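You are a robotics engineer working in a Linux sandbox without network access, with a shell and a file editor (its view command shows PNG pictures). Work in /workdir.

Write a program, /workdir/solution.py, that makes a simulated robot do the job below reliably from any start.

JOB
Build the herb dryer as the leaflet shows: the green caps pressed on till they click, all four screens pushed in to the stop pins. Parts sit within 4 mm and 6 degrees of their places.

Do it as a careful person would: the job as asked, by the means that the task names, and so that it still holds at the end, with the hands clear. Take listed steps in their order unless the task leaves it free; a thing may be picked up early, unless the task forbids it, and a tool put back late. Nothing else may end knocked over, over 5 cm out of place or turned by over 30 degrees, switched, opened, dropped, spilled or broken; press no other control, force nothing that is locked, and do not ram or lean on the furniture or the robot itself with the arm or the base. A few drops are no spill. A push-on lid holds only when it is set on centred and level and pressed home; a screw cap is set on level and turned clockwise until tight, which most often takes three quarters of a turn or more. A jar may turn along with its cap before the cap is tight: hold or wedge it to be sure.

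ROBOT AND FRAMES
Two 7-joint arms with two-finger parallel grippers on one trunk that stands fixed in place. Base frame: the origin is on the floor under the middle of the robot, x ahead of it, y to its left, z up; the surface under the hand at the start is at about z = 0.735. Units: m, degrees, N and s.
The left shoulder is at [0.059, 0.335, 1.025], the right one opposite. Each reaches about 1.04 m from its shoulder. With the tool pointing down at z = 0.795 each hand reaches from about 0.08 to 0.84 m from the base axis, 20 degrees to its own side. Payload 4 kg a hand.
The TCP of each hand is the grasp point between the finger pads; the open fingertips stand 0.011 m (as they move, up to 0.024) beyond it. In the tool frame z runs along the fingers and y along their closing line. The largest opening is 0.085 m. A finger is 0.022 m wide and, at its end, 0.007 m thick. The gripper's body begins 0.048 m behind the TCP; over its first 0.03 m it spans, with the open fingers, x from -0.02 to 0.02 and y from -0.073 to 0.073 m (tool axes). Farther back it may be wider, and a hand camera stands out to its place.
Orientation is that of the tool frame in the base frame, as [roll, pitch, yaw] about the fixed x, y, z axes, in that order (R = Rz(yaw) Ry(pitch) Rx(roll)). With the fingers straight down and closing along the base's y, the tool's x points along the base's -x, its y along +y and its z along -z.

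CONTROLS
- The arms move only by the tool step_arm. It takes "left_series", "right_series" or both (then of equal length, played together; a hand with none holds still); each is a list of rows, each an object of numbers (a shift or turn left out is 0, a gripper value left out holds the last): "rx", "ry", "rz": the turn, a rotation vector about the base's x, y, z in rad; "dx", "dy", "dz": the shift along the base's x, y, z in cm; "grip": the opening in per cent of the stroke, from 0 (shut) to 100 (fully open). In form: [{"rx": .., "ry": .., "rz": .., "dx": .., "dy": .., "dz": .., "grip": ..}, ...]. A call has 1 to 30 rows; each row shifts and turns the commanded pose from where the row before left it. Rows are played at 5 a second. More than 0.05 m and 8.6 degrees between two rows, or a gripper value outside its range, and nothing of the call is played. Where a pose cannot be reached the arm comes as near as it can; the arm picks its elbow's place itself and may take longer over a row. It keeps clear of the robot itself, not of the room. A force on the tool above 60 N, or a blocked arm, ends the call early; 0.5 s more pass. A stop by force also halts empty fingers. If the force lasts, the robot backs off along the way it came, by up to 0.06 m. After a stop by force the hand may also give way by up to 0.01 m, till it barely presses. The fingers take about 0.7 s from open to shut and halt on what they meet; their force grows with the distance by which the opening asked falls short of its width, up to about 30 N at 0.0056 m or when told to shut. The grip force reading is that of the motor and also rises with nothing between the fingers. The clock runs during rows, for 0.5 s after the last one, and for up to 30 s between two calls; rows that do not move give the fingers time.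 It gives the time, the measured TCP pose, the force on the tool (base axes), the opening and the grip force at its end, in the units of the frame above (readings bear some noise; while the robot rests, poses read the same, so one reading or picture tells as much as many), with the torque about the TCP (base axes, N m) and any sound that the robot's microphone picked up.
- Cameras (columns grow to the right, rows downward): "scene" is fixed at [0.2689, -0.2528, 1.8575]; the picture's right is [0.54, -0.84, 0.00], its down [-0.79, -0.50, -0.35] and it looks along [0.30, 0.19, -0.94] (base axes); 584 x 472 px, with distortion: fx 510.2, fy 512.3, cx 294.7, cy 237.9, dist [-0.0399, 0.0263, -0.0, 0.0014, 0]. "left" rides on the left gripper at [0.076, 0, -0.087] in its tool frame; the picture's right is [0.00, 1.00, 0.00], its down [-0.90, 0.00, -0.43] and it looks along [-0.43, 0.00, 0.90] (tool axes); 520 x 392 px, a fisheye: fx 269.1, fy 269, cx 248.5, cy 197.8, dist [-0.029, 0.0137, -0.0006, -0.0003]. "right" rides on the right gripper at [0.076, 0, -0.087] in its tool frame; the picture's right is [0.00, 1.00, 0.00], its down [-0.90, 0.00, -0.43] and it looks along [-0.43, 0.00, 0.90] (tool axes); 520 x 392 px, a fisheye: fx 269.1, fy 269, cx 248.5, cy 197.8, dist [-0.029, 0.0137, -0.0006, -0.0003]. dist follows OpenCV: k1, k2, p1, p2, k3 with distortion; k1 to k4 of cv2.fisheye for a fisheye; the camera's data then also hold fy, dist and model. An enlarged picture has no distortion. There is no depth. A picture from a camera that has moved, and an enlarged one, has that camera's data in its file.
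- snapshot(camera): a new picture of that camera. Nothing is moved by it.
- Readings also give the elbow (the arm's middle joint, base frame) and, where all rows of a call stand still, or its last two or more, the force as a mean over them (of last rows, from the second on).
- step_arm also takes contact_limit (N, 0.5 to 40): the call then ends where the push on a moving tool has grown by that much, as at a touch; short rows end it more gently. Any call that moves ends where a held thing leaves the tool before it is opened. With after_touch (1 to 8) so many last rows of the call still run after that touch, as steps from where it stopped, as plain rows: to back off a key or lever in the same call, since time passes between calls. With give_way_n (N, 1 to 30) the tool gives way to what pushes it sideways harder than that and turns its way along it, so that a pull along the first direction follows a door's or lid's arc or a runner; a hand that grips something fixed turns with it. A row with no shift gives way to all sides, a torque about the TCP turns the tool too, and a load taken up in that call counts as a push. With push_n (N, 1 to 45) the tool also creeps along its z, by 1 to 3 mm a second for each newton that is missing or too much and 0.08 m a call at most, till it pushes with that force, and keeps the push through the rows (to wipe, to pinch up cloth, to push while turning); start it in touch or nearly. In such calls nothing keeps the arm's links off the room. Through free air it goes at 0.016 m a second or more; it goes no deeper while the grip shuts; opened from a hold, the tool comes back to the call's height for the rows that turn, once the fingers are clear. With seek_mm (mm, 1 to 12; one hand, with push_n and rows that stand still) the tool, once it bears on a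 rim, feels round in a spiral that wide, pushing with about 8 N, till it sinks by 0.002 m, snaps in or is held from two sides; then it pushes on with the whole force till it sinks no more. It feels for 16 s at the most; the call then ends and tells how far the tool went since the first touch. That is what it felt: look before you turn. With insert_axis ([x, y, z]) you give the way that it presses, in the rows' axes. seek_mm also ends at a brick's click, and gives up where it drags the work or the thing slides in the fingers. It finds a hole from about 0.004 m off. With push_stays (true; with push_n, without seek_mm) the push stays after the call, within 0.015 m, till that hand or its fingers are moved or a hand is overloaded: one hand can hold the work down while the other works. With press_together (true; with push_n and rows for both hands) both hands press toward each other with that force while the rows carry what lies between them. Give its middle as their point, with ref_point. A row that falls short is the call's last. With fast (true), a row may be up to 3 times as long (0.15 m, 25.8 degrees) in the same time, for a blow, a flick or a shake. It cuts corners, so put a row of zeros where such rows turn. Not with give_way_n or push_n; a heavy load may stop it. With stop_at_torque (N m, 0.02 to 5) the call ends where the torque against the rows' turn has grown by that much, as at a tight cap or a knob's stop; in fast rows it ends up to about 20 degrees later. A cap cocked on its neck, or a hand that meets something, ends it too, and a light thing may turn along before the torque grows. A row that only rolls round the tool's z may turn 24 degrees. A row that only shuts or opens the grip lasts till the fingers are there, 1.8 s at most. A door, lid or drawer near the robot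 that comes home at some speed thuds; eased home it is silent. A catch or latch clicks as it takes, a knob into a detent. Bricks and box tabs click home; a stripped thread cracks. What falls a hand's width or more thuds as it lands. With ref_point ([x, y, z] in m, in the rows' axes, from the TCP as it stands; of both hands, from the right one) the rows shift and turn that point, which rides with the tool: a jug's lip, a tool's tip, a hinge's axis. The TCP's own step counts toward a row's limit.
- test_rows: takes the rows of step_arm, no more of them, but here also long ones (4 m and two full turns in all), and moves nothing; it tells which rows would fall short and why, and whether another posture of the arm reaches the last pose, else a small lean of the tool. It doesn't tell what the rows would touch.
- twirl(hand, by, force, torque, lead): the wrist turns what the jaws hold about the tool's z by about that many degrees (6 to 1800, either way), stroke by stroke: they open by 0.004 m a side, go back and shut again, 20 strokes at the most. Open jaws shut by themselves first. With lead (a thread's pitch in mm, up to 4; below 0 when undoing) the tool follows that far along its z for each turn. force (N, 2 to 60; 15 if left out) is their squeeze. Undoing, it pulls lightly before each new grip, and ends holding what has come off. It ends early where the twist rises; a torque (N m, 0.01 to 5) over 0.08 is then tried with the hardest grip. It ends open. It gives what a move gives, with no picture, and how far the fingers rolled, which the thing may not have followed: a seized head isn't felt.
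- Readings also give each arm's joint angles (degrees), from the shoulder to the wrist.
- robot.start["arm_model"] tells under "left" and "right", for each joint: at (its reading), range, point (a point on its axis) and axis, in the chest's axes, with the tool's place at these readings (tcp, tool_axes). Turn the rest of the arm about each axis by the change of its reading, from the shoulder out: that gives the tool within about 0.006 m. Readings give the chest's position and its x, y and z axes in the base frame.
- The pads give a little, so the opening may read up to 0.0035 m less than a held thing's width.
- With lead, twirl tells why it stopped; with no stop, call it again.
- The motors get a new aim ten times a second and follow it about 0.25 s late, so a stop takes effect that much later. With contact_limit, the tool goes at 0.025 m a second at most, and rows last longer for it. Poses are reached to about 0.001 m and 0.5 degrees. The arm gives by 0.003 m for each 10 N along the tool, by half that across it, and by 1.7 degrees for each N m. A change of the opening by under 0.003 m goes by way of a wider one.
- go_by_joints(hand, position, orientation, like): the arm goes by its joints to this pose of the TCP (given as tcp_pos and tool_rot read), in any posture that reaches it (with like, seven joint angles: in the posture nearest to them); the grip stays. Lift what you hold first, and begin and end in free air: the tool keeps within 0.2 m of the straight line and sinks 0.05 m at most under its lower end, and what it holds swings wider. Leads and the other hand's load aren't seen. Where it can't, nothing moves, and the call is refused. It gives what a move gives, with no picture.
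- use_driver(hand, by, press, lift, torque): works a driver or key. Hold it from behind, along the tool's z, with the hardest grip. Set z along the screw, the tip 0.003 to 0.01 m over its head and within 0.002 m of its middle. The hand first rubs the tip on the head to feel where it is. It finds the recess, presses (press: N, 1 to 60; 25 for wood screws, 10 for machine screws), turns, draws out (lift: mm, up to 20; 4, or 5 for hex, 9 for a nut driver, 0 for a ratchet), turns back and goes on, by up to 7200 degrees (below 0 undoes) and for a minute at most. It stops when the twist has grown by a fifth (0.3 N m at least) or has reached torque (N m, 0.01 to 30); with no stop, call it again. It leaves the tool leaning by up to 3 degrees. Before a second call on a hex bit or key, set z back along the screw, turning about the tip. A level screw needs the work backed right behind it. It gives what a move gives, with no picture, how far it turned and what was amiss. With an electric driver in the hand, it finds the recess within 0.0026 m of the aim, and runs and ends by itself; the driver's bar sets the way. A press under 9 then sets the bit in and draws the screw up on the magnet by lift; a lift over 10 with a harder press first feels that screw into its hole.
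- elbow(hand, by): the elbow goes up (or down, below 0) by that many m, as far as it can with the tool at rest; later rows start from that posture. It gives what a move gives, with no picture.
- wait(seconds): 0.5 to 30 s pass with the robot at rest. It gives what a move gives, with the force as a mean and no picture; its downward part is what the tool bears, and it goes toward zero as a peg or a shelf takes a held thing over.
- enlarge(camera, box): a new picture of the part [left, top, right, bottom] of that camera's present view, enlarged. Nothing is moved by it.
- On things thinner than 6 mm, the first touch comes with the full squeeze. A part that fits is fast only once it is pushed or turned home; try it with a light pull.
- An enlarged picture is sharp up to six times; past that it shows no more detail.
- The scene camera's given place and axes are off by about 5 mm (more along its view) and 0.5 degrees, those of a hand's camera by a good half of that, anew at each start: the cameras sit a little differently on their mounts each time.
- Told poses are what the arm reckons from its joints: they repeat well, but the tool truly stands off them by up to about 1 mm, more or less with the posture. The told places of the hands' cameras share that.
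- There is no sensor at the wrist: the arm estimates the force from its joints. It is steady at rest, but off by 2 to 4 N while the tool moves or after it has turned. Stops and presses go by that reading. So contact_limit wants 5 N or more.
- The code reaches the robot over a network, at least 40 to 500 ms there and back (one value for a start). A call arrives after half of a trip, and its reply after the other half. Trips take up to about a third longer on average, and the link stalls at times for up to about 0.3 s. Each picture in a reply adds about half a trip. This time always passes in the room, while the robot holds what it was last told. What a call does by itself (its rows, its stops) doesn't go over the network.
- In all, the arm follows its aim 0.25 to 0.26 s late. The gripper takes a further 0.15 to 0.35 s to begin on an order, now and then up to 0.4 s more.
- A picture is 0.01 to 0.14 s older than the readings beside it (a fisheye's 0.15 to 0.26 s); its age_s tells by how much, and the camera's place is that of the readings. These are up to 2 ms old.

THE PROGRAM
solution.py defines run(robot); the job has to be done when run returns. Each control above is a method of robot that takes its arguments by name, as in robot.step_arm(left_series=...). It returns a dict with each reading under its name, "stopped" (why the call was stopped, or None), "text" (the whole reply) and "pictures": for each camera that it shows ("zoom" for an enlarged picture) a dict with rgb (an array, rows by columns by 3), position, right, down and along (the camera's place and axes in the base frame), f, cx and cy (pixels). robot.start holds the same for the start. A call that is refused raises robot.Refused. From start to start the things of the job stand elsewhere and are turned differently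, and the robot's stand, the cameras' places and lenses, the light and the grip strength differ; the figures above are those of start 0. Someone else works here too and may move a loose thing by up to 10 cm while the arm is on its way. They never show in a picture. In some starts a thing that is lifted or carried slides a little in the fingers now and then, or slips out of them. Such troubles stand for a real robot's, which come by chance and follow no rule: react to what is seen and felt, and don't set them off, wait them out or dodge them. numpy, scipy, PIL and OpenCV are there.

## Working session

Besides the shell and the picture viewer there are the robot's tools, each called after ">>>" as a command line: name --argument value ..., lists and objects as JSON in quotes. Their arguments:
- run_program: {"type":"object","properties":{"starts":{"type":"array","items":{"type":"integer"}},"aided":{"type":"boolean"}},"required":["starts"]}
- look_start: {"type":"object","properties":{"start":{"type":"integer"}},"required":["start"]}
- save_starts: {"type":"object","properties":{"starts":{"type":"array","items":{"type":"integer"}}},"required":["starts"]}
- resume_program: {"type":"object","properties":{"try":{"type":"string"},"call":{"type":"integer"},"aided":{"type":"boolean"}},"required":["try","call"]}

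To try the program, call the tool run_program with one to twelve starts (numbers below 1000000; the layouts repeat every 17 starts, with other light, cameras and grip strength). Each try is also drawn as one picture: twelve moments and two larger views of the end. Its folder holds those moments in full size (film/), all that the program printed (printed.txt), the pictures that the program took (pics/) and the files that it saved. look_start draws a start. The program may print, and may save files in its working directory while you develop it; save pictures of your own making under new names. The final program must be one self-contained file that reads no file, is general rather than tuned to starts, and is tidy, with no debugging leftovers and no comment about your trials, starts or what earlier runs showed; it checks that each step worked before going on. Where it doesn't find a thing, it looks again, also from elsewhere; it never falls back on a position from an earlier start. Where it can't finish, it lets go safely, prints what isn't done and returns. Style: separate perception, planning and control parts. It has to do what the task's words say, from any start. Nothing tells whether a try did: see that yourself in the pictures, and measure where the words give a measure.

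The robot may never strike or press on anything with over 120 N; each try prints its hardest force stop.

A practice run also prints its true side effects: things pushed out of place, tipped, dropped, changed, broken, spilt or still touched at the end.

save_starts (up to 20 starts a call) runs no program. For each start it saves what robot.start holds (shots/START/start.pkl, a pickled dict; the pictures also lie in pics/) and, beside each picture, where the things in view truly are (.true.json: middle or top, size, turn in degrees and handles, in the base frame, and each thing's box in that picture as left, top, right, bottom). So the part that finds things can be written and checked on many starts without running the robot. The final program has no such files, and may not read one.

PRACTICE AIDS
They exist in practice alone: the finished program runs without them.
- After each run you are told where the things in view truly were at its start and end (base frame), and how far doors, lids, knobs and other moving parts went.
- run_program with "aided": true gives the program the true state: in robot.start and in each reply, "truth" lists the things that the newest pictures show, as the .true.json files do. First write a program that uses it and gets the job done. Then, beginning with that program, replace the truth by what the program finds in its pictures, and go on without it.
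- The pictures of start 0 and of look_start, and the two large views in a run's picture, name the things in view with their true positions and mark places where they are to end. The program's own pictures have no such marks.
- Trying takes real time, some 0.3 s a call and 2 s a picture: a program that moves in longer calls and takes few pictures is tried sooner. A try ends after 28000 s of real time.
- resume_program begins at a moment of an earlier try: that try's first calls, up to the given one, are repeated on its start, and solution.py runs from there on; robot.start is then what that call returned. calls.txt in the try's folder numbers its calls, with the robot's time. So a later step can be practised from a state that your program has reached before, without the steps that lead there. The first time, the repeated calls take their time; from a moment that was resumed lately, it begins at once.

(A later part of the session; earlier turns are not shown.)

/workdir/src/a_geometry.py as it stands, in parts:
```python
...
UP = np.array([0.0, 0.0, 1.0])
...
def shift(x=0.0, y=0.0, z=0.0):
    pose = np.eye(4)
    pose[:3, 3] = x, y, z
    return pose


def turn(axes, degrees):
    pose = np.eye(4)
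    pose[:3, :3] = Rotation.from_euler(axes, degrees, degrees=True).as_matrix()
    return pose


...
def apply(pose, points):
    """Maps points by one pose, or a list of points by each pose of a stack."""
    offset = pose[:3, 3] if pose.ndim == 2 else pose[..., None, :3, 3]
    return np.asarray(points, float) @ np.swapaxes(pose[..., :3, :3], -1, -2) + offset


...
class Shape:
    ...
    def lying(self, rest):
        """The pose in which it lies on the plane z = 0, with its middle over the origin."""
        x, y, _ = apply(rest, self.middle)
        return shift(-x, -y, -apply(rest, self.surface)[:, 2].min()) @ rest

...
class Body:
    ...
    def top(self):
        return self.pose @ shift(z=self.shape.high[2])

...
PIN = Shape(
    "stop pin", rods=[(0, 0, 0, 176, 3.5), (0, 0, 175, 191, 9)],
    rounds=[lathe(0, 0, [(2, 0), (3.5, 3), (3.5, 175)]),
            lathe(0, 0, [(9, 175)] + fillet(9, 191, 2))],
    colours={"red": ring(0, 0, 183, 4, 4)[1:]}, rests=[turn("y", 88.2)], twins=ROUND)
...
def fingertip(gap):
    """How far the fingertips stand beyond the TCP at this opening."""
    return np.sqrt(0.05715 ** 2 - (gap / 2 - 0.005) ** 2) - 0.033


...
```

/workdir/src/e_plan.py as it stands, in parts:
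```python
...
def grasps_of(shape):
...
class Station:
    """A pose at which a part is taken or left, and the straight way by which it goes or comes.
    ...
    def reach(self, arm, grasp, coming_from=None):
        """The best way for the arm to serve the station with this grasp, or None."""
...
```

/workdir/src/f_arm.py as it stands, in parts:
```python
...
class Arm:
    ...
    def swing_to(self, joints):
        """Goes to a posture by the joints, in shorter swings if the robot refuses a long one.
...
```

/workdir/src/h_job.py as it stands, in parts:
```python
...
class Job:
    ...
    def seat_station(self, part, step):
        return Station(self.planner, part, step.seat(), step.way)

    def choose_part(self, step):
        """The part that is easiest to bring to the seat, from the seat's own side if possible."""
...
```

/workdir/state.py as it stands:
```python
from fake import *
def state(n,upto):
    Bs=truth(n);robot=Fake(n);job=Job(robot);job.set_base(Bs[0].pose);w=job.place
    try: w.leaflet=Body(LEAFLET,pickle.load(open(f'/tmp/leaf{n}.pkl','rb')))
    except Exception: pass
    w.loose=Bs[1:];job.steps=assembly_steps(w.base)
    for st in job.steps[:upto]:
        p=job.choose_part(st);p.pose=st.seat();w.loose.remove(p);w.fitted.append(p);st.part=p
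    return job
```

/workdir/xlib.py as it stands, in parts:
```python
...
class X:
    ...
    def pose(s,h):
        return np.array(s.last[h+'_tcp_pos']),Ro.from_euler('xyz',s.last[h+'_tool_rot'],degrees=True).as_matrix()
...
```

```bash
cd /workdir && cat devlog.py fake.py sm.sh lg.py
```

```text
# ---------------- development logging (not part of the final program)
import pickle as _pickle, time as _time, traceback as _tb
_LOG = open("log.txt", "w"); _FITS = open("fits.pkl", "wb"); _S = dict(n=0, clock=0.0, fit=0, quiet=0, truth={})
def _log(*a): print(f"[{_S['n']} {_S['clock']:.0f}s]", *a, file=_LOG, flush=True)
def _r(v, k=1): return "(" + " ".join(f"{x:.{k}f}" for x in v) + ")"
def _pp(T): return _r(T[:3, 3] * 1000) + _r(Rotation.from_matrix(T[:3, :3]).as_euler("xyz", degrees=True))
def _tw(t): return _r(t[:3] * 1000) + _r(np.degrees(t[3:]))
class _Proxy:
    def __init__(s, robot): s._r = robot; s.start = robot.start; s.Refused = robot.Refused
    def __getattr__(s, name):
        def call(**kw):
            try: r = getattr(s._r, name)(**kw)
            except s.Refused as e:
                _log("REFUSED", name, e, kw if name == 'go_by_joints' else '', _S.get('joints')); raise
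            _S['n'] += 1; _S['clock'] = r.get('clock', _S['clock'])
            for k, p in (r.get('pictures') or {}).items(): p['tag'] = f"{_S['n']:03d}_{k}"
            for t in r.get('truth') or []:
                key = (t['name'], tuple(t['centre']), t.get('yaw'), t.get('tilt'))
                if key not in _S['truth']: _S['truth'][key] = 1; _log("  truth", *key)
            if 'left_joint angles' in r: _S['joints'] = (r['left_joint angles'], r['right_joint angles'])
            if name in ('snapshot', 'enlarge'):
                for x in r['text'].split('\n'):
                    if 'heard' in x: _log("  >", name, x[:100])
                return r
            h = kw.get('hand') or ('left' if 'left_series' in kw else 'right')
            extra = [x[:150] for x in r['text'].split('\n') if x and not x.startswith(('left_', 'right_', 'chest', 'clock', 'left joints', 'right joints', 'truth'))]
            rows = kw.get(h + '_series')
            what = f"rows{len(rows)}" + _r([10 * sum(x.get(k, 0) for x in rows) for k in ('dx', 'dy', 'dz')]) + (f" grip{rows[-1]['grip']:.0f}" if 'grip' in rows[-1] else '') + ''.join(f" {k}={v}" for k, v in kw.items() if 'series' not in k) if rows else name
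            if name != 'wait' or extra: _log("  >", h[0], what, _r(np.array(r[h + '_tcp_pos']) * 1000), 'F' + _r(r[h + '_contact_force'], 0), f"gap{r[h + '_finger_gap'] * 1000:.1f}", *extra)
            return r
        return call
_vinit = View.__init__
def _view_init(s, picture, *a): _vinit(s, picture, *a); s.tag = picture.get('tag'); s.meta = {k: picture.get(k) for k in ('f', 'cx', 'cy', 'dist', 'model')}
View.__init__ = _view_init
def _dumpv(views): return [(v.tag, v.meta, v.pose, v.hand.pose, v.hand.shape.boxes[4, 1, 0] * 2, v.board_tint) for v in views]
_fit_body = fit_body
def fit_body(body, views, others, spread, frame=None):
    f = _fit_body(body, views, others, spread, frame); _S['fit'] += 1
    _pickle.dump(dict(id=_S['fit'], call=_S['n'], shape=body.shape.name, pose=body.pose, views=_dumpv(views), others=[(o.shape.name, o.pose) for o in others], spread=spread, frame=frame, out=f.pose, support=f.support), _FITS); _FITS.flush()
    mid = shift(*body.shape.middle)
    _log("    fit" if _S['quiet'] else "  fit", f"#{_S['fit']}", body.shape.name, f"s{f.support:.2f}", _pp(f.pose), 'd' + _tw(step_between(body.pose @ mid, f.pose @ mid)))
    return f
def _wrap(cls, name, after=None, quiet=False, before=None):
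    real = getattr(cls, name)
    def f(s, *a, **k):
        _log(name.upper(), before(s, *a) if before else ''); _S['quiet'] += quiet
        try: r = real(s, *a, **k)
        except Setback as e:
            if not hasattr(e, 'told'): e.told = 1; _log("SETBACK in", name, e)
            raise
        finally: _S['quiet'] -= quiet
        if after: _log(name.upper(), '->', after(s, r, *a))
        return r
    setattr(cls, name, f)
def _desc(s, m, part, src, goal):
    t = lambda T: f"{angle_between(T[:3, 2], -UP):.0f}{'^' if T[2, 0] > 0.05 else 'v' if T[2, 0] < -0.05 else ''}/{heading(T[:, 0] if abs(T[2, 0]) < .9 else T[:, 2]):.0f}"
    return f"{m.arm.hand} {t(m.pick.pose @ m.grasp.pose)}>{t(m.place.pose @ m.grasp.pose)} area{m.grasp.area} cost{m.cost:.1f} {_pp(m.grasp.pose)}" + ('' if m.station is goal else ' STAGE ' + _pp(m.place.pose))
_wrap(Job, 'calibrate', lambda s, r, arm: f"{arm.hand} mount {_tw(to_twist(arm.mount))} base {_pp(r)}", True)
_wrap(Job, 'survey', lambda s, r, *a: f"missing {[m.name for m in s.place.missing()]} leaflet {s.place.leaflet and _pp(s.place.leaflet.pose)} " + ' '.join(b.shape.name.split()[-1] + _r(b.middle * 1000, 0) for b in s.place.loose), True)
_wrap(Job, 'fit_part', before=lambda s, step: f"===== {step.name}")
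_wrap(Job, 'inspect', lambda s, r, p, st: _pp(p.pose), True)
_wrap(Job, 'measure_entered', lambda s, r, p, st, *a: f"seen={r} " + _pp(p.pose) + f" ENTERED seated={st.is_seated(p)} off" + _r(st.offset(p) * 1000) + _r(np.degrees(step_between(p.nearest_twin(st.seat()), p.pose)[3:])) + ('' if r else 'UNSEEN'))
_wrap(Workplace, 'line_up', lambda s, r, *a: ' '.join('None' if t is None else _r(t[:3, 3] * 1000) for t in r), True)
_wrap(Job, 'post_watcher', lambda s, r, arm, st, *a: f"{len(r)} angle {angle_between(*[apply(x.pose @ CAMERA, np.zeros(3)) - apply(st.held_at(st.gates()[0].distance), st.gates()[0].lead).mean(0) for x in s.arms]):.0f}")
_wrap(Job, 'pass_gate', lambda s, r, *a: r)
_wrap(Job, 'measure_load', lambda s, r, arm, *a: 'mid' + _r(arm.load.middle * 1000) + f' tilt{angle_between(arm.load.pose[:3, 2], UP):.1f} slid' + _tw(to_twist(inv(arm.trim @ arm.pose) @ arm.load.pose @ inv(arm.hold))) + f" s{_S['held']:.2f}", True)
_fit_held = fit_held
def fit_held(*a): f = _fit_held(*a); _S['held'] = f.support; return f
_wrap(Workplace, 'has_given_way', lambda s, r, *a: r, True)
_wrap(Workplace, 'find_dryer', lambda s, r, *a: _pp(s.base.pose), True)
_wrap(Job, 'snap_on', lambda s, r, arm, st, *a: f'{st.name} {r}')
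_free = Job.survey
def _count(s, g):
    _S['setbacks'] = _S.get('setbacks', -1) + 1
    if _S['setbacks'] > DEV_MAX: raise RuntimeError('too many setbacks')
    _free(s, g)
Job.survey = _count
_wrap(Planner, 'next_transfer', _desc)
for _n in DEV_WRAPS: _wrap(Job, _n)
_run = run
def run(robot):
    for h in HANDS: robot.start['pictures'][h]['tag'] = '000_' + h
    t = _time.time()
    try: _run(_Proxy(robot))
    except Exception: _log("CRASH", _tb.format_exc()); print(_tb.format_exc()[-100:])
    print(f"calls {_S['n']} clock {_S['clock']:.0f} real {_time.time() - t:.0f} cpu {_time.process_time():.0f}")
"""kinematic dry run of the job with perfect perception: python3 fake.py starts..."""
from dev import *
import sys,dev,traceback
class Fake:
    class Refused(Exception): pass
    def __init__(s,n):
        s.start=start(n);s.clock=0;s.pics=0;s.swings=0
        s.K={h:Kinematics(s.start['arm_model'][h],np.array(s.start['chest position'])) for h in HANDS}
        s.q={h:np.array(s.start[h+'_joint angles']) for h in HANDS};s.gap={h:0.085 for h in HANDS};s.width=0
    def reply(s):
        r={'stopped':None,'text':'','clock':s.clock}
        for h in HANDS:
            T=s.K[h].forward(s.q[h])[0]
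            r.update({h+'_tcp_pos':T[:3,3],h+'_tool_rot':Rotation.from_matrix(T[:3,:3]).as_euler('xyz',degrees=True),h+'_joint angles':s.q[h],h+'_finger_gap':s.gap[h],h+'_contact_force':[0,0,0]})
        return r
    def wait(s,seconds): s.clock+=seconds+0.3;return s.reply()
    def go_by_joints(s,hand,position,orientation,like):
        s.swings+=1;s.clock+=np.abs(s.q[hand]-like).max()/20+1.2;s.q[hand]=np.array(like);return s.reply()
    def step_arm(s,left_series=None,right_series=None,**kw):
        h='left' if left_series else 'right';s.clock+=0.8
        for r in left_series or right_series:
            s.clock+=0.2
            if 'grip' in r: s.gap[h]=max(r['grip']*0.00085,s.width if r['grip']==0 else 0);continue
            if not r: continue
            T=stepped(s.K[h].forward(s.q[h])[0],np.array([r[k] for k in('dx','dy','dz','rx','ry','rz')])/[100,100,100,1,1,1])
            for it in range(2):
                F=s.K[h].forward(s.q[h]+0.01*np.eye(8,7))[0];J=np.c_[F[:7,:3,3]-F[7,:3,3],Rotation.from_matrix(F[:7,:3,:3]@F[7,:3,:3].T).as_rotvec()].T/0.01
                s.q[h]=s.q[h]+np.linalg.pinv(J)@step_between(F[7],T)
        return s.reply()
    def snapshot(s,camera): s.pics+=1;return {'text':'','pictures':{camera:s.pic(camera)}}
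    def enlarge(s,camera,box): s.pics+=1;return {'text':'','pictures':{'zoom':s.pic(camera)}}
    def pic(s,h):
        C=s.K[h].forward(s.q[h])[0]@CAMERA
        return dict(s.start['pictures'][h],position=C[:3,3],right=C[:3,0],down=C[:3,1],along=C[:3,2])
def describe(part,m):
    a=m.pick.pose@m.grasp.pose;b=m.place.pose@m.grasp.pose
    t=lambda T:f"{angle_between(T[:3,2],-UP):.0f}{'^' if T[2,0]>0.05 else 'v' if T[2,0]<-0.05 else ''}"
    return f"{part.shape.name.split()[-1][:3]}:{m.arm.hand[0]}{t(a)}>{t(b)},{m.grasp.span:.0f},c{m.cost:.0f}"
def dry(n,edit=None,only=None):
    Bs=truth(n);robot=Fake(n);out=[];t0=time.time()
    if edit: edit(Bs)
    try: leaf=pickle.load(open(f'/tmp/leaf{n}.pkl','rb'))
    except Exception:
        w=Workplace(Bs[0].pose);dev.fit_body=REAL['fit'];REAL['leaf'](w,start_views(n));leaf=w.leaflet and w.leaflet.pose;pickle.dump(leaf,open(f'/tmp/leaf{n}.pkl','wb'))
    if leaf is None: out.append('NOLEAF')
    dev.find_base=lambda *a:Bs[0].pose
    dev.calibrate_camera=lambda *a:(LEVEL,Bs[0].pose)
    dev.fit_body=lambda b,*a,**k:Fit(b.pose,1.0,np.diag(a[2]**2))
    dev.colour_match=dev.mouth_evidence=lambda *a:1.0
    Workplace.measure_loose=lambda *a:True
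    kinds=dict(zip(sorted([b for b in Bs if b.shape is CAP],key=lambda b:b.pose[1,3]),(1,-1,1,-1)))
    def ins(s,arm,step,reach):
        p=arm.load;w=REAL['ins'](s,arm,step,reach);arm.slide_to(arm.tool_for(step.seat()))
        if p.shape is CAP and kinds[p]*step.side*step.rail.x>0: arm.sounds.append('snap')
        return w
    def pw(s,arm,step,reach):
        w=REAL['pw'](s,arm,step,reach);c=np.vstack([step.surroundings(g,0.006) for g in step.gates()]);e=[(a.pose@CAMERA)[:3,3] for a in w]
        hid=np.any([b.hides(c,e[-1]) for b in s.place.bodies(arm.load)+[arm.body]],axis=0).mean()
        out[-1]+=f"|{angle_between(e[0]-c.mean(0),e[-1]-c.mean(0)):.0f}"+(f"h{hid:.1f}" if hid>0.25 else '');return w
    Job.post_watcher=pw
    Job.insert=ins
    def fl(w,v): w.leaflet=None if leaf is None else Body(LEAFLET,leaf)
    def fp(w,v,g,thorough): w.loose=[b for b in Bs[1:] if b not in w.fitted]
    Workplace.find_leaflet=fl;Workplace.find_loose_parts=fp
    def nt(s,part,src,goal):
        t=time.time();m=REAL['nt'](s,part,src,goal);robot.width=m.grasp.width
        out.append(describe(part,m)+('' if m.station is goal else '*')+(f'({time.time()-t:.0f}s)' if time.time()-t>6 else ''));return m
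    def rt(s,arm,goal):
        t=time.time()
        try: r=REAL['rt'](s,arm,goal)
        except Setback:
            o=[arm.other.joints];ends=np.array([arm.joints,goal])
            out.append(f"\n  ROUTE {arm.hand} load {arm.load and arm.load.shape.name} room {s.room(arm,ends,o)} armroom {s.arm_room(arm,ends,o)} {ends.round().tolist()} {[pp(T) for T in arm.kinematics.forward(ends)[0]]}\n");raise
        path=np.vstack([np.linspace(a,b,20) for a,b in zip([arm.joints]+r,r)]);f=s.footing(arm,path);z=arm.kinematics.forward(path)[0][:,2,3].max()
        if f.min()<min(f[0],f[-1],0.1)-0.021: out.append(f'[foot {f.min()*100:.0f}]')
        if z>1.33: out.append(f'[z{z:.2f}{"L" if arm.load else ""}]')
        if time.time()-t>15: out.append(f'[route {len(r)} {time.time()-t:.0f}s]')
        return r
    Planner.next_transfer=nt;Job.ATTEMPTS=2;Planner.route=rt
    dev.print=lambda *a:out.append(' '.join(map(str,a))) if len(a)==1 and not a[0].startswith('Stopped because the r') and 'could not be fitted' not in a[0] else None
    try: run(robot)
    except Exception: traceback.print_exc()
    print(n,f'clock {robot.clock:.0f} pics {robot.pics} swings {robot.swings} cpu {time.time()-t0:.0f}',*out,flush=True)
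REAL=dict(fit=fit_body,leaf=Workplace.find_leaflet,nt=Planner.next_transfer,rt=Planner.route,ins=Job.insert,pw=Job.post_watcher)
if __name__=='__main__':
    for n in sys.argv[1:]: dry(int(n))
#!/bin/bash
# short story of a run
for r in "$@"; do echo "== $r"; grep -E "SETBACK|FIT_PART|NEXT_TRANSFER ->|ENTERED|PASS_GATE|SNAP_ON ->|CHECK_A|leant|sound|hear|REFUSED|CRASH" /workdir/runs/$r/log.txt | python3 -c "
import sys,re
o=''
for l in sys.stdin:
    n=l.split()[0][1:];l=l.split('] ',1)[1].strip()
    if l.startswith('FIT_PART'): o+='\n'+n+' '+''.join(w[0] for w in l.split('===== ')[1].replace('of the ','').split())+':'
    elif l.startswith('NEXT'): w=l.split();o+=' '+w[2][0]+w[3]+' '+w[4][4:]+('*' if 'STAGE' in l else '')
    elif l.startswith('PASS'): o+=' G' if 'True' in l else ' miss' if 'False' in l else ''
    elif 'MEASURE_ENTERED' in l and 'seated=' not in l: pass
    elif 'ENTERED' in l: o+=' '+l.split('seated=')[1][0]+l.split(' off')[1]
    elif 'SETBACK' in l: o+=' !!'+n+l[10:]
    elif l.startswith('>'): o+=' <'+n+' '+re.sub(r'.*(sound|hear)','',l)[:40].strip()+'>'
    else: o+=' '+l[:60]
print(o.strip())"; done
"""python3 lg.py RUN from to [regex to drop]: compact log"""
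import sys,re
a,b=int(sys.argv[2]),int(sys.argv[3]);drop=sys.argv[4] if len(sys.argv)>4 else 'XXXX';last=None
for l in open(f'/workdir/runs/{sys.argv[1]}/log.txt'):
    m=re.match(r'\[(\d+) \d+s\] *(.*)',l)
    if not m or not a<=int(m[1])<=b or re.search(drop,m[2]): continue
    t=m[2].replace('contact_limit=','L').replace('go_by_joints','J').replace('side frame','frame').replace('green cap','cap').replace('top rail','rail').replace('stop pin','pin').replace('gauze ','').replace('-0.0','0').replace(' 0.0',' 0').replace('(0.0','(0').replace('-0 ','0 ').replace('-0)','0)')
    t=re.sub(r'stopped in row (\d+) \(\w+ hand\): the force on the tool changed.*',r'TOUCH\1',t)
    if t.startswith('truth'): t=re.sub(r'-?\d\.\d+(?=[,)])',lambda x:str(round(float(x[0])*1000)),m[2]).replace(',','').replace('truth side ','T ').replace('truth green ','T ').replace('truth top ','T ').replace('truth stop ','T ').replace('truth gauze ','T ')
    if t.startswith('fit'):
        k=[float(x) for x in re.findall(r'-?\d+\.?\d*',t.split('(',1)[-1])][:3]
        if last and last[0]==m[1] and max(abs(x-y) for x,y in zip(k,last[1]))<0.3: continue
        last=m[1],k;t=t[4:]
    print(m[1],t.replace('> ',''))
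```

```bash
cd /workdir && grep "truth stop pin" runs/018_start19/log.txt | tail -8; python3 lg.py 018_start19 950 968; (OMP_NUM_THREADS=1 timeout 560 python3 t24.py pin 1 12 > /tmp/a.txt & OMP_NUM_THREADS=1 timeout 560 python3 t24.py pin 2 12 > /tmp/b.txt; wait; cat /tmp/a.txt /tmp/b.txt)
```

```text
[846 1302s]   truth stop pin (0.709, 0.05, 1.045) -175.0 5
[848 1311s]   truth stop pin (0.686, 0.101, 1.105) -167.0 15
[849 1313s]   truth stop pin (0.578, 0.339, 0.901) -123.0 48
[850 1316s]   truth stop pin (0.532, 0.017, 0.806) 35.0 93
[851 1320s]   truth stop pin (0.533, 0.017, 0.766) 38.0 94
[852 1321s]   truth stop pin (0.534, 0.016, 0.75) -8.0 88
[962 1533s]   truth stop pin (0.535, 0.011, 0.75) -12.0 88
[965 1536s]   truth stop pin (0.535, 0.011, 0.75) -11.0 88
952 l J (476.2 102.6 850.7) F(-3 0 -1) gap84.8
953 l J (533.9 155.5 840.1) F(-1 0 -1) gap84.8
955 #735 pin s0.68c67 (535.8 -76.0 736.6)(-2.7 84.2 87.6) d(2.3 3.1 -3.0)(4.3 -0.3 1.2)
955 #736 pin s0.80 (531.7 -77.9 746.8)(0 88.2 89.5) d(-2.8 -1.5 0)(0 0 -0.8)
955 #737 pin s0.43 (533.8 -78.9 746.8)(0 88.2 89.7) d(-0.8 -2.5 0)(0 0 -0.7)
955 INSPECT -(535.8 -76.0 741.0)(-2.7 84.2 87.6)
955 NEXT_TRANSFER 
955 NEXT_TRANSFER -left 54^/-90>30v/-180 area177 cost13.3 (-8.8 0 203.2)(180.0 30.0 180.0)
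955 PICK 
956 l rows1(0 0 0) grip40 (533.9 155.5 840.2) F(-1 0 -2) gap34.4
957 l J (534.5 161.7 796.0) F(-1 0 -2) gap34.4
959 #738 pin s0.57 (532.6 -74.1 741.0)(-2.8 84.3 86.7) d(-1.6 1.9 0)(0 0 -0.9)
960 l rows3(0.4 -12.7 -10.6) L7.0 (533.9 148.9 785.6) F(-1 0 3) gap34.4
961 l rows7(0 -21.9 -15.7) L7.0 (534.2 126.6 769.9) F(1 2 1) gap34.4
962 T pin (535 11 750) -12.0 88
962 l rows1(0 0 0) grip0 (534.4 128.2 769.9) F(0 2 -1) gap0.0
964 l rows1(-0.1 1.1 0) (534.4 128.1 769.8) F(0 2 -1) gap0.0
965 T pin (535 11 750) -11.0 88
965 l rows1(0 0 0) grip40 (534.3 128.1 769.8) F(0 1 -1) gap34.7
966 l rows5(0.4 36.6 26.1) (534.8 165.3 796.5) F(0 0 -1) gap34.7
966 SETBACK in pick the fingers did not close on the pin
966 FREE_HANDS 
966 SURVEY 
967 l J (549.2 149.0 937.9) F(-2 0 -2) gap34.7
968 l J (611.9 146.2 1070.4) F(1 2 -3) gap34.7
8 left stop pin (-0.04,0.46) yaw346 rest0 gap75 NONE(7s)
1 left stop pin (0.09,-0.44) yaw190 rest0 gap88 NONE(5s)
14 right stop pin (-0.18,0.14) yaw307 rest0 gap5 NONE(9s)
3 left stop pin (-0.18,0.31) yaw59 rest0 gap14 NONE(9s)
2 right stop pin (-0.07,-0.47) yaw94 rest0 gap26 NONE(6s)
9 right stop pin (0.12,-0.25) yaw92 rest0 gap27 NONE(7s)
5 right stop pin (-0.04,-0.41) yaw176 rest0 gap37 pin:r40v>60^,8,c19s1.0(0s)
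9 right stop pin (-0.16,0.01) yaw283 rest0 gap28 NONE(7s)
16 right stop pin (-0.14,0.47) yaw273 rest0 gap20 NONE(9s)
13 right stop pin (-0.04,-0.46) yaw178 rest0 gap90 NONE(7s)
10 left stop pin (-0.13,0.39) yaw6 rest0 gap33 NONE(6s)
13 right stop pin (-0.18,0.44) yaw194 rest0 gap90 NONE(7s)
14 right stop pin (-0.01,0.22) yaw68 rest0 gap14 NONE(8s)
14 right stop pin (-0.15,-0.06) yaw241 rest0 gap9 NONE(7s)
16 right stop pin (-0.10,0.41) yaw170 rest0 gap31 NONE(23s)
9 left stop pin (0.11,0.09) yaw276 rest0 gap16 NONE(7s)
13 right stop pin (-0.01,-0.37) yaw7 rest0 gap5 NONE(8s)
14 left stop pin (-0.04,0.45) yaw82 rest0 gap7 NONE(9s)
1 left stop pin (-0.11,-0.47) yaw298 rest0 gap41 pin:r32v>60^,8,c13s1.0(0s)
8 right stop pin (-0.18,0.46) yaw161 rest0 gap74 NONE(11s)
4 right stop pin (-0.18,-0.11) yaw132 rest0 gap22 pin:r28v>60^,8,c13s1.0(0s)
13 left stop pin (-0.11,0.39) yaw346 rest0 gap7 NONE(7s)
4 right stop pin (0.05,-0.43) yaw352 rest0 gap57 NONE(5s)
13 left stop pin (-0.07,0.46) yaw218 rest0 gap41 NONE(9s)
```

```bash
cd /workdir && cat > t38.py <<'E'
from state import *
job=state(9,8);st=job.steps[8];part=job.choose_part(st);w=job.place
for a in job.arms: a.swing_to(job.planner.parking[a])
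P=job.planner
G=grasps_of(PIN)
goal=job.seat_station(part,st)
S=[]
for yaw in range(0,360,45):
    part.pose=w.board.top@shift(-0.04,-0.24)@turn('z',yaw)@PIN.lying(PIN.rests[0]);s=Station(P,part,part.pose,UP*0.045);s.obstacles=w.grounds;S.append(s)
for g in G:
    z=g.pose[:3,2];tip=apply(g.pose,(0,0,fingertip(g.width)))*1000
    print(f"tilt{np.degrees(np.arctan2(-z[0],-z[2])):.0f} tip{tip[[0,2]].round(1)} a{g.area} sp{g.span:.0f} sight{g.sight} goal",''.join(a.hand[0] for a in job.arms if goal.reach(a,g)),'src',[''.join(a.hand[0] for a in job.arms if s.reach(a,g)) for s in S])
E
python3 t38.py | sed "s/'', //g; s/'//g" | awk '{printf "%s%s", $0, (NR%2?" | ":"\n")}'
```

```text
tilt-105 tip[  9.7 185.6] a308 sp15 sight0.0 goal  src [] | tilt-105 tip[  6.3 184.7] a271 sp15 sight0.0 goal  src []
tilt-105 tip[  4.2 184.1] a236 sp15 sight0.0 goal  src [lr, lr, lr, lr, lr, lr, lr, lr] | tilt-105 tip[  1.7 183.5] a193 sp8 sight0.0 goal  src [lr, lr, lr, lr, lr, lr, lr, lr]
tilt-90 tip[ 10. 183.] a291 sp14 sight0.0 goal  src [] | tilt-90 tip[  6.5 183. ] a250 sp14 sight0.0 goal  src [r, lr, lr, lr, lr, lr, r, r]
tilt-90 tip[  4.3 183. ] a216 sp14 sight0.0 goal  src [r, lr, lr, lr, lr, lr, r, r] | tilt-90 tip[  1.8 183. ] a180 sp14 sight0.0 goal  src [lr, lr, lr, lr, lr, lr, r, r]
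tilt-75 tip[  9.7 180.4] a308 sp15 sight0.0 goal  src [] | tilt-75 tip[  6.3 181.3] a271 sp15 sight0.0 goal  src []
tilt-75 tip[  4.2 181.9] a229 sp15 sight0.0 goal  src [r, lr, lr, lr, lr, r, r, r] | tilt-75 tip[  1.7 182.5] a181 sp8 sight0.0 goal  src [r, lr, lr, lr, lr, r, r, r]
tilt-60 tip[  8.7 178. ] a313 sp17 sight0.0 goal  src [] | tilt-60 tip[  5.6 179.8] a271 sp16 sight0.0 goal  src []
tilt-60 tip[  3.7 180.8] a229 sp13 sight0.0 goal  src [] | tilt-60 tip[  1.6 182.1] a177 sp8 sight0.0 goal  src [r, lr, lr, lr, l, r, r]
tilt-45 tip[  7.1 175.9] a313 sp15 sight0.0 goal  src [] | tilt-45 tip[  4.6 178.4] a262 sp15 sight0.0 goal  src []
tilt-45 tip[  3. 180.] a228 sp12 sight0.0 goal  src [] | tilt-45 tip[  1.3 181.7] a183 sp8 sight0.0 goal  src []
tilt-30 tip[  5.  174.3] a306 sp15 sight1.0 goal  src [] | tilt-30 tip[  3.2 177.4] a259 sp13 sight1.0 goal  src []
tilt-30 tip[  2.1 179.3] a225 sp10 sight1.0 goal  src [] | tilt-30 tip[  0.9 181.4] a178 sp7 sight1.0 goal  src []
tilt-15 tip[  2.6 173.3] a305 sp16 sight1.0 goal  src [] | tilt-15 tip[  1.7 176.7] a262 sp12 sight1.0 goal  src []
tilt-15 tip[  1.1 178.8] a224 sp9 sight1.0 goal lr src [] | tilt-15 tip[  0.5 181.3] a177 sp7 sight1.0 goal lr src []
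tilt-0 tip[  0. 173.] a288 sp15 sight1.0 goal  src [] | tilt-0 tip[  0.  176.5] a241 sp11 sight1.0 goal  src []
tilt-0 tip[  0.  178.7] a207 sp9 sight1.0 goal  src [] | tilt-0 tip[  0.  181.2] a177 sp7 sight1.0 goal  src []
tilt15 tip[ -2.6 173.3] a305 sp16 sight1.0 goal  src [] | tilt15 tip[ -1.7 176.7] a262 sp12 sight1.0 goal  src []
tilt15 tip[ -1.1 178.8] a224 sp9 sight1.0 goal lr src [] | tilt15 tip[ -0.5 181.3] a177 sp7 sight1.0 goal lr src []
tilt30 tip[ -5.  174.3] a306 sp15 sight0.0 goal  src [] | tilt30 tip[ -3.3 177.4] a259 sp13 sight0.0 goal  src []
tilt30 tip[ -2.1 179.3] a225 sp10 sight0.0 goal  src [] | tilt30 tip[ -0.9 181.4] a178 sp7 sight0.0 goal  src []
tilt45 tip[ -7.1 175.9] a313 sp15 sight0.0 goal  src [] | tilt45 tip[ -4.6 178.4] a262 sp15 sight0.0 goal  src []
tilt45 tip[ -3. 180.] a228 sp12 sight0.0 goal  src [] | tilt45 tip[ -1.3 181.7] a183 sp8 sight0.0 goal  src []
tilt60 tip[ -8.7 178. ] a313 sp17 sight1.0 goal  src [] | tilt60 tip[ -5.6 179.8] a271 sp16 sight1.0 goal  src []
tilt60 tip[ -3.7 180.8] a229 sp13 sight1.0 goal  src [] | tilt60 tip[ -1.6 182.1] a177 sp8 sight1.0 goal  src [r, lr, lr, lr, l, r, r]
tilt75 tip[ -9.7 180.4] a308 sp15 sight0.0 goal  src [] | tilt75 tip[ -6.3 181.3] a271 sp15 sight0.0 goal  src []
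tilt75 tip[ -4.2 181.9] a229 sp15 sight0.0 goal  src [r, lr, lr, lr, lr, r, r, r] | tilt75 tip[ -1.7 182.5] a181 sp8 sight0.0 goal  src [r, lr, lr, lr, lr, r, r, r]
tilt90 tip[-10. 183.] a291 sp14 sight0.0 goal  src [] | tilt90 tip[ -6.5 183. ] a250 sp14 sight0.0 goal  src [r, lr, lr, lr, lr, lr, r, r]
tilt90 tip[ -4.3 183. ] a216 sp14 sight0.0 goal  src [r, lr, lr, lr, lr, lr, r, r] | tilt90 tip[ -1.8 183. ] a180 sp14 sight0.0 goal  src [lr, lr, lr, lr, lr, lr, r, r]
tilt105 tip[ -9.7 185.6] a308 sp15 sight0.0 goal  src [] | tilt105 tip[ -6.3 184.7] a271 sp15 sight0.0 goal  src []
tilt105 tip[ -4.2 184.1] a236 sp15 sight0.0 goal  src [lr, lr, lr, lr, lr, lr, lr, lr] | tilt105 tip[ -1.7 183.5] a193 sp8 sight0.0 goal  src [lr, lr, lr, lr, lr, lr, lr, lr]
tilt-105 tip[  9.7 190.6] a250 sp11 sight0.0 goal  src [] | tilt-105 tip[  6.3 189.7] a231 sp12 sight0.0 goal  src []
tilt-105 tip[  4.2 189.1] a205 sp10 sight0.0 goal  src [lr, lr, lr, lr, lr, lr, lr, lr] | tilt-105 tip[  1.7 188.5] a174 sp9 sight0.0 goal  src [lr, lr, lr, lr, lr, lr, lr, lr]
tilt-90 tip[ 10. 188.] a234 sp10 sight0.0 goal  src [] | tilt-90 tip[  6.5 188. ] a202 sp10 sight0.0 goal  src [r, lr, lr, lr, lr, lr, r, r]
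tilt-90 tip[  4.3 188. ] a169 sp10 sight0.0 goal  src [r, lr, lr, lr, lr, lr, r, r] | tilt-90 tip[  1.8 188. ] a143 sp10 sight0.0 goal  src [lr, lr, lr, lr, lr, lr, r, r]
tilt-75 tip[  9.7 185.4] a242 sp11 sight0.0 goal  src [] | tilt-75 tip[  6.3 186.3] a194 sp12 sight0.0 goal  src []
tilt-75 tip[  4.2 186.9] a161 sp11 sight0.0 goal  src [r, lr, lr, lr, lr, r, r, r] | tilt-60 tip[  8.7 183. ] a238 sp12 sight0.0 goal  src []
tilt-60 tip[  5.6 184.8] a186 sp12 sight0.0 goal  src [] | tilt-60 tip[  3.7 185.8] a149 sp8 sight0.0 goal lr src []
tilt-45 tip[  7.1 180.9] a234 sp13 sight0.0 goal  src [] | tilt-45 tip[  4.6 183.4] a183 sp9 sight0.0 goal  src []
tilt-45 tip[  3. 185.] a148 sp6 sight0.0 goal lr src [] | tilt-30 tip[  5.  179.3] a232 sp12 sight1.0 goal  src []
tilt-30 tip[  3.2 182.4] a177 sp8 sight1.0 goal lr src [] | tilt-15 tip[  2.6 178.3] a236 sp10 sight1.0 goal  src []
tilt-15 tip[  1.7 181.7] a174 sp8 sight1.0 goal lr src [] | tilt-0 tip[  0. 178.] a224 sp10 sight1.0 goal  src []
tilt15 tip[ -2.6 178.3] a236 sp10 sight1.0 goal  src [] | tilt15 tip[ -1.7 181.7] a174 sp8 sight1.0 goal lr src []
tilt30 tip[ -5.  179.3] a232 sp12 sight0.0 goal  src [] | tilt30 tip[ -3.3 182.4] a177 sp8 sight0.0 goal lr src []
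tilt45 tip[ -7.1 180.9] a234 sp13 sight0.0 goal  src [] | tilt45 tip[ -4.6 183.4] a183 sp9 sight0.0 goal  src []
tilt45 tip[ -3. 185.] a148 sp6 sight0.0 goal lr src [] | tilt60 tip[ -8.7 183. ] a238 sp12 sight1.0 goal  src []
tilt60 tip[ -5.6 184.8] a186 sp12 sight1.0 goal  src [] | tilt60 tip[ -3.7 185.8] a149 sp8 sight1.0 goal lr src []
tilt75 tip[ -9.7 185.4] a242 sp11 sight0.0 goal  src [] | tilt75 tip[ -6.3 186.3] a194 sp12 sight0.0 goal  src []
tilt75 tip[ -4.2 186.9] a161 sp11 sight0.0 goal  src [r, lr, lr, lr, lr, r, r, r] | tilt90 tip[-10. 188.] a234 sp10 sight0.0 goal  src []
tilt90 tip[ -6.5 188. ] a195 sp10 sight0.0 goal  src [r, lr, lr, lr, lr, lr, r, r] | tilt90 tip[ -4.3 188. ] a169 sp10 sight0.0 goal  src [r, lr, lr, lr, lr, lr, r, r]
tilt90 tip[ -1.8 188. ] a143 sp10 sight0.0 goal  src [lr, lr, lr, lr, lr, lr, r, r] | tilt105 tip[ -9.7 190.6] a250 sp11 sight0.0 goal  src []
tilt105 tip[ -6.3 189.7] a231 sp12 sight0.0 goal  src [] | tilt105 tip[ -4.2 189.1] a205 sp10 sight0.0 goal  src [lr, lr, lr, lr, lr, lr, lr, lr]
tilt105 tip[ -1.7 188.5] a174 sp9 sight0.0 goal  src [lr, lr, lr, lr, lr, lr, lr, lr] | 
```

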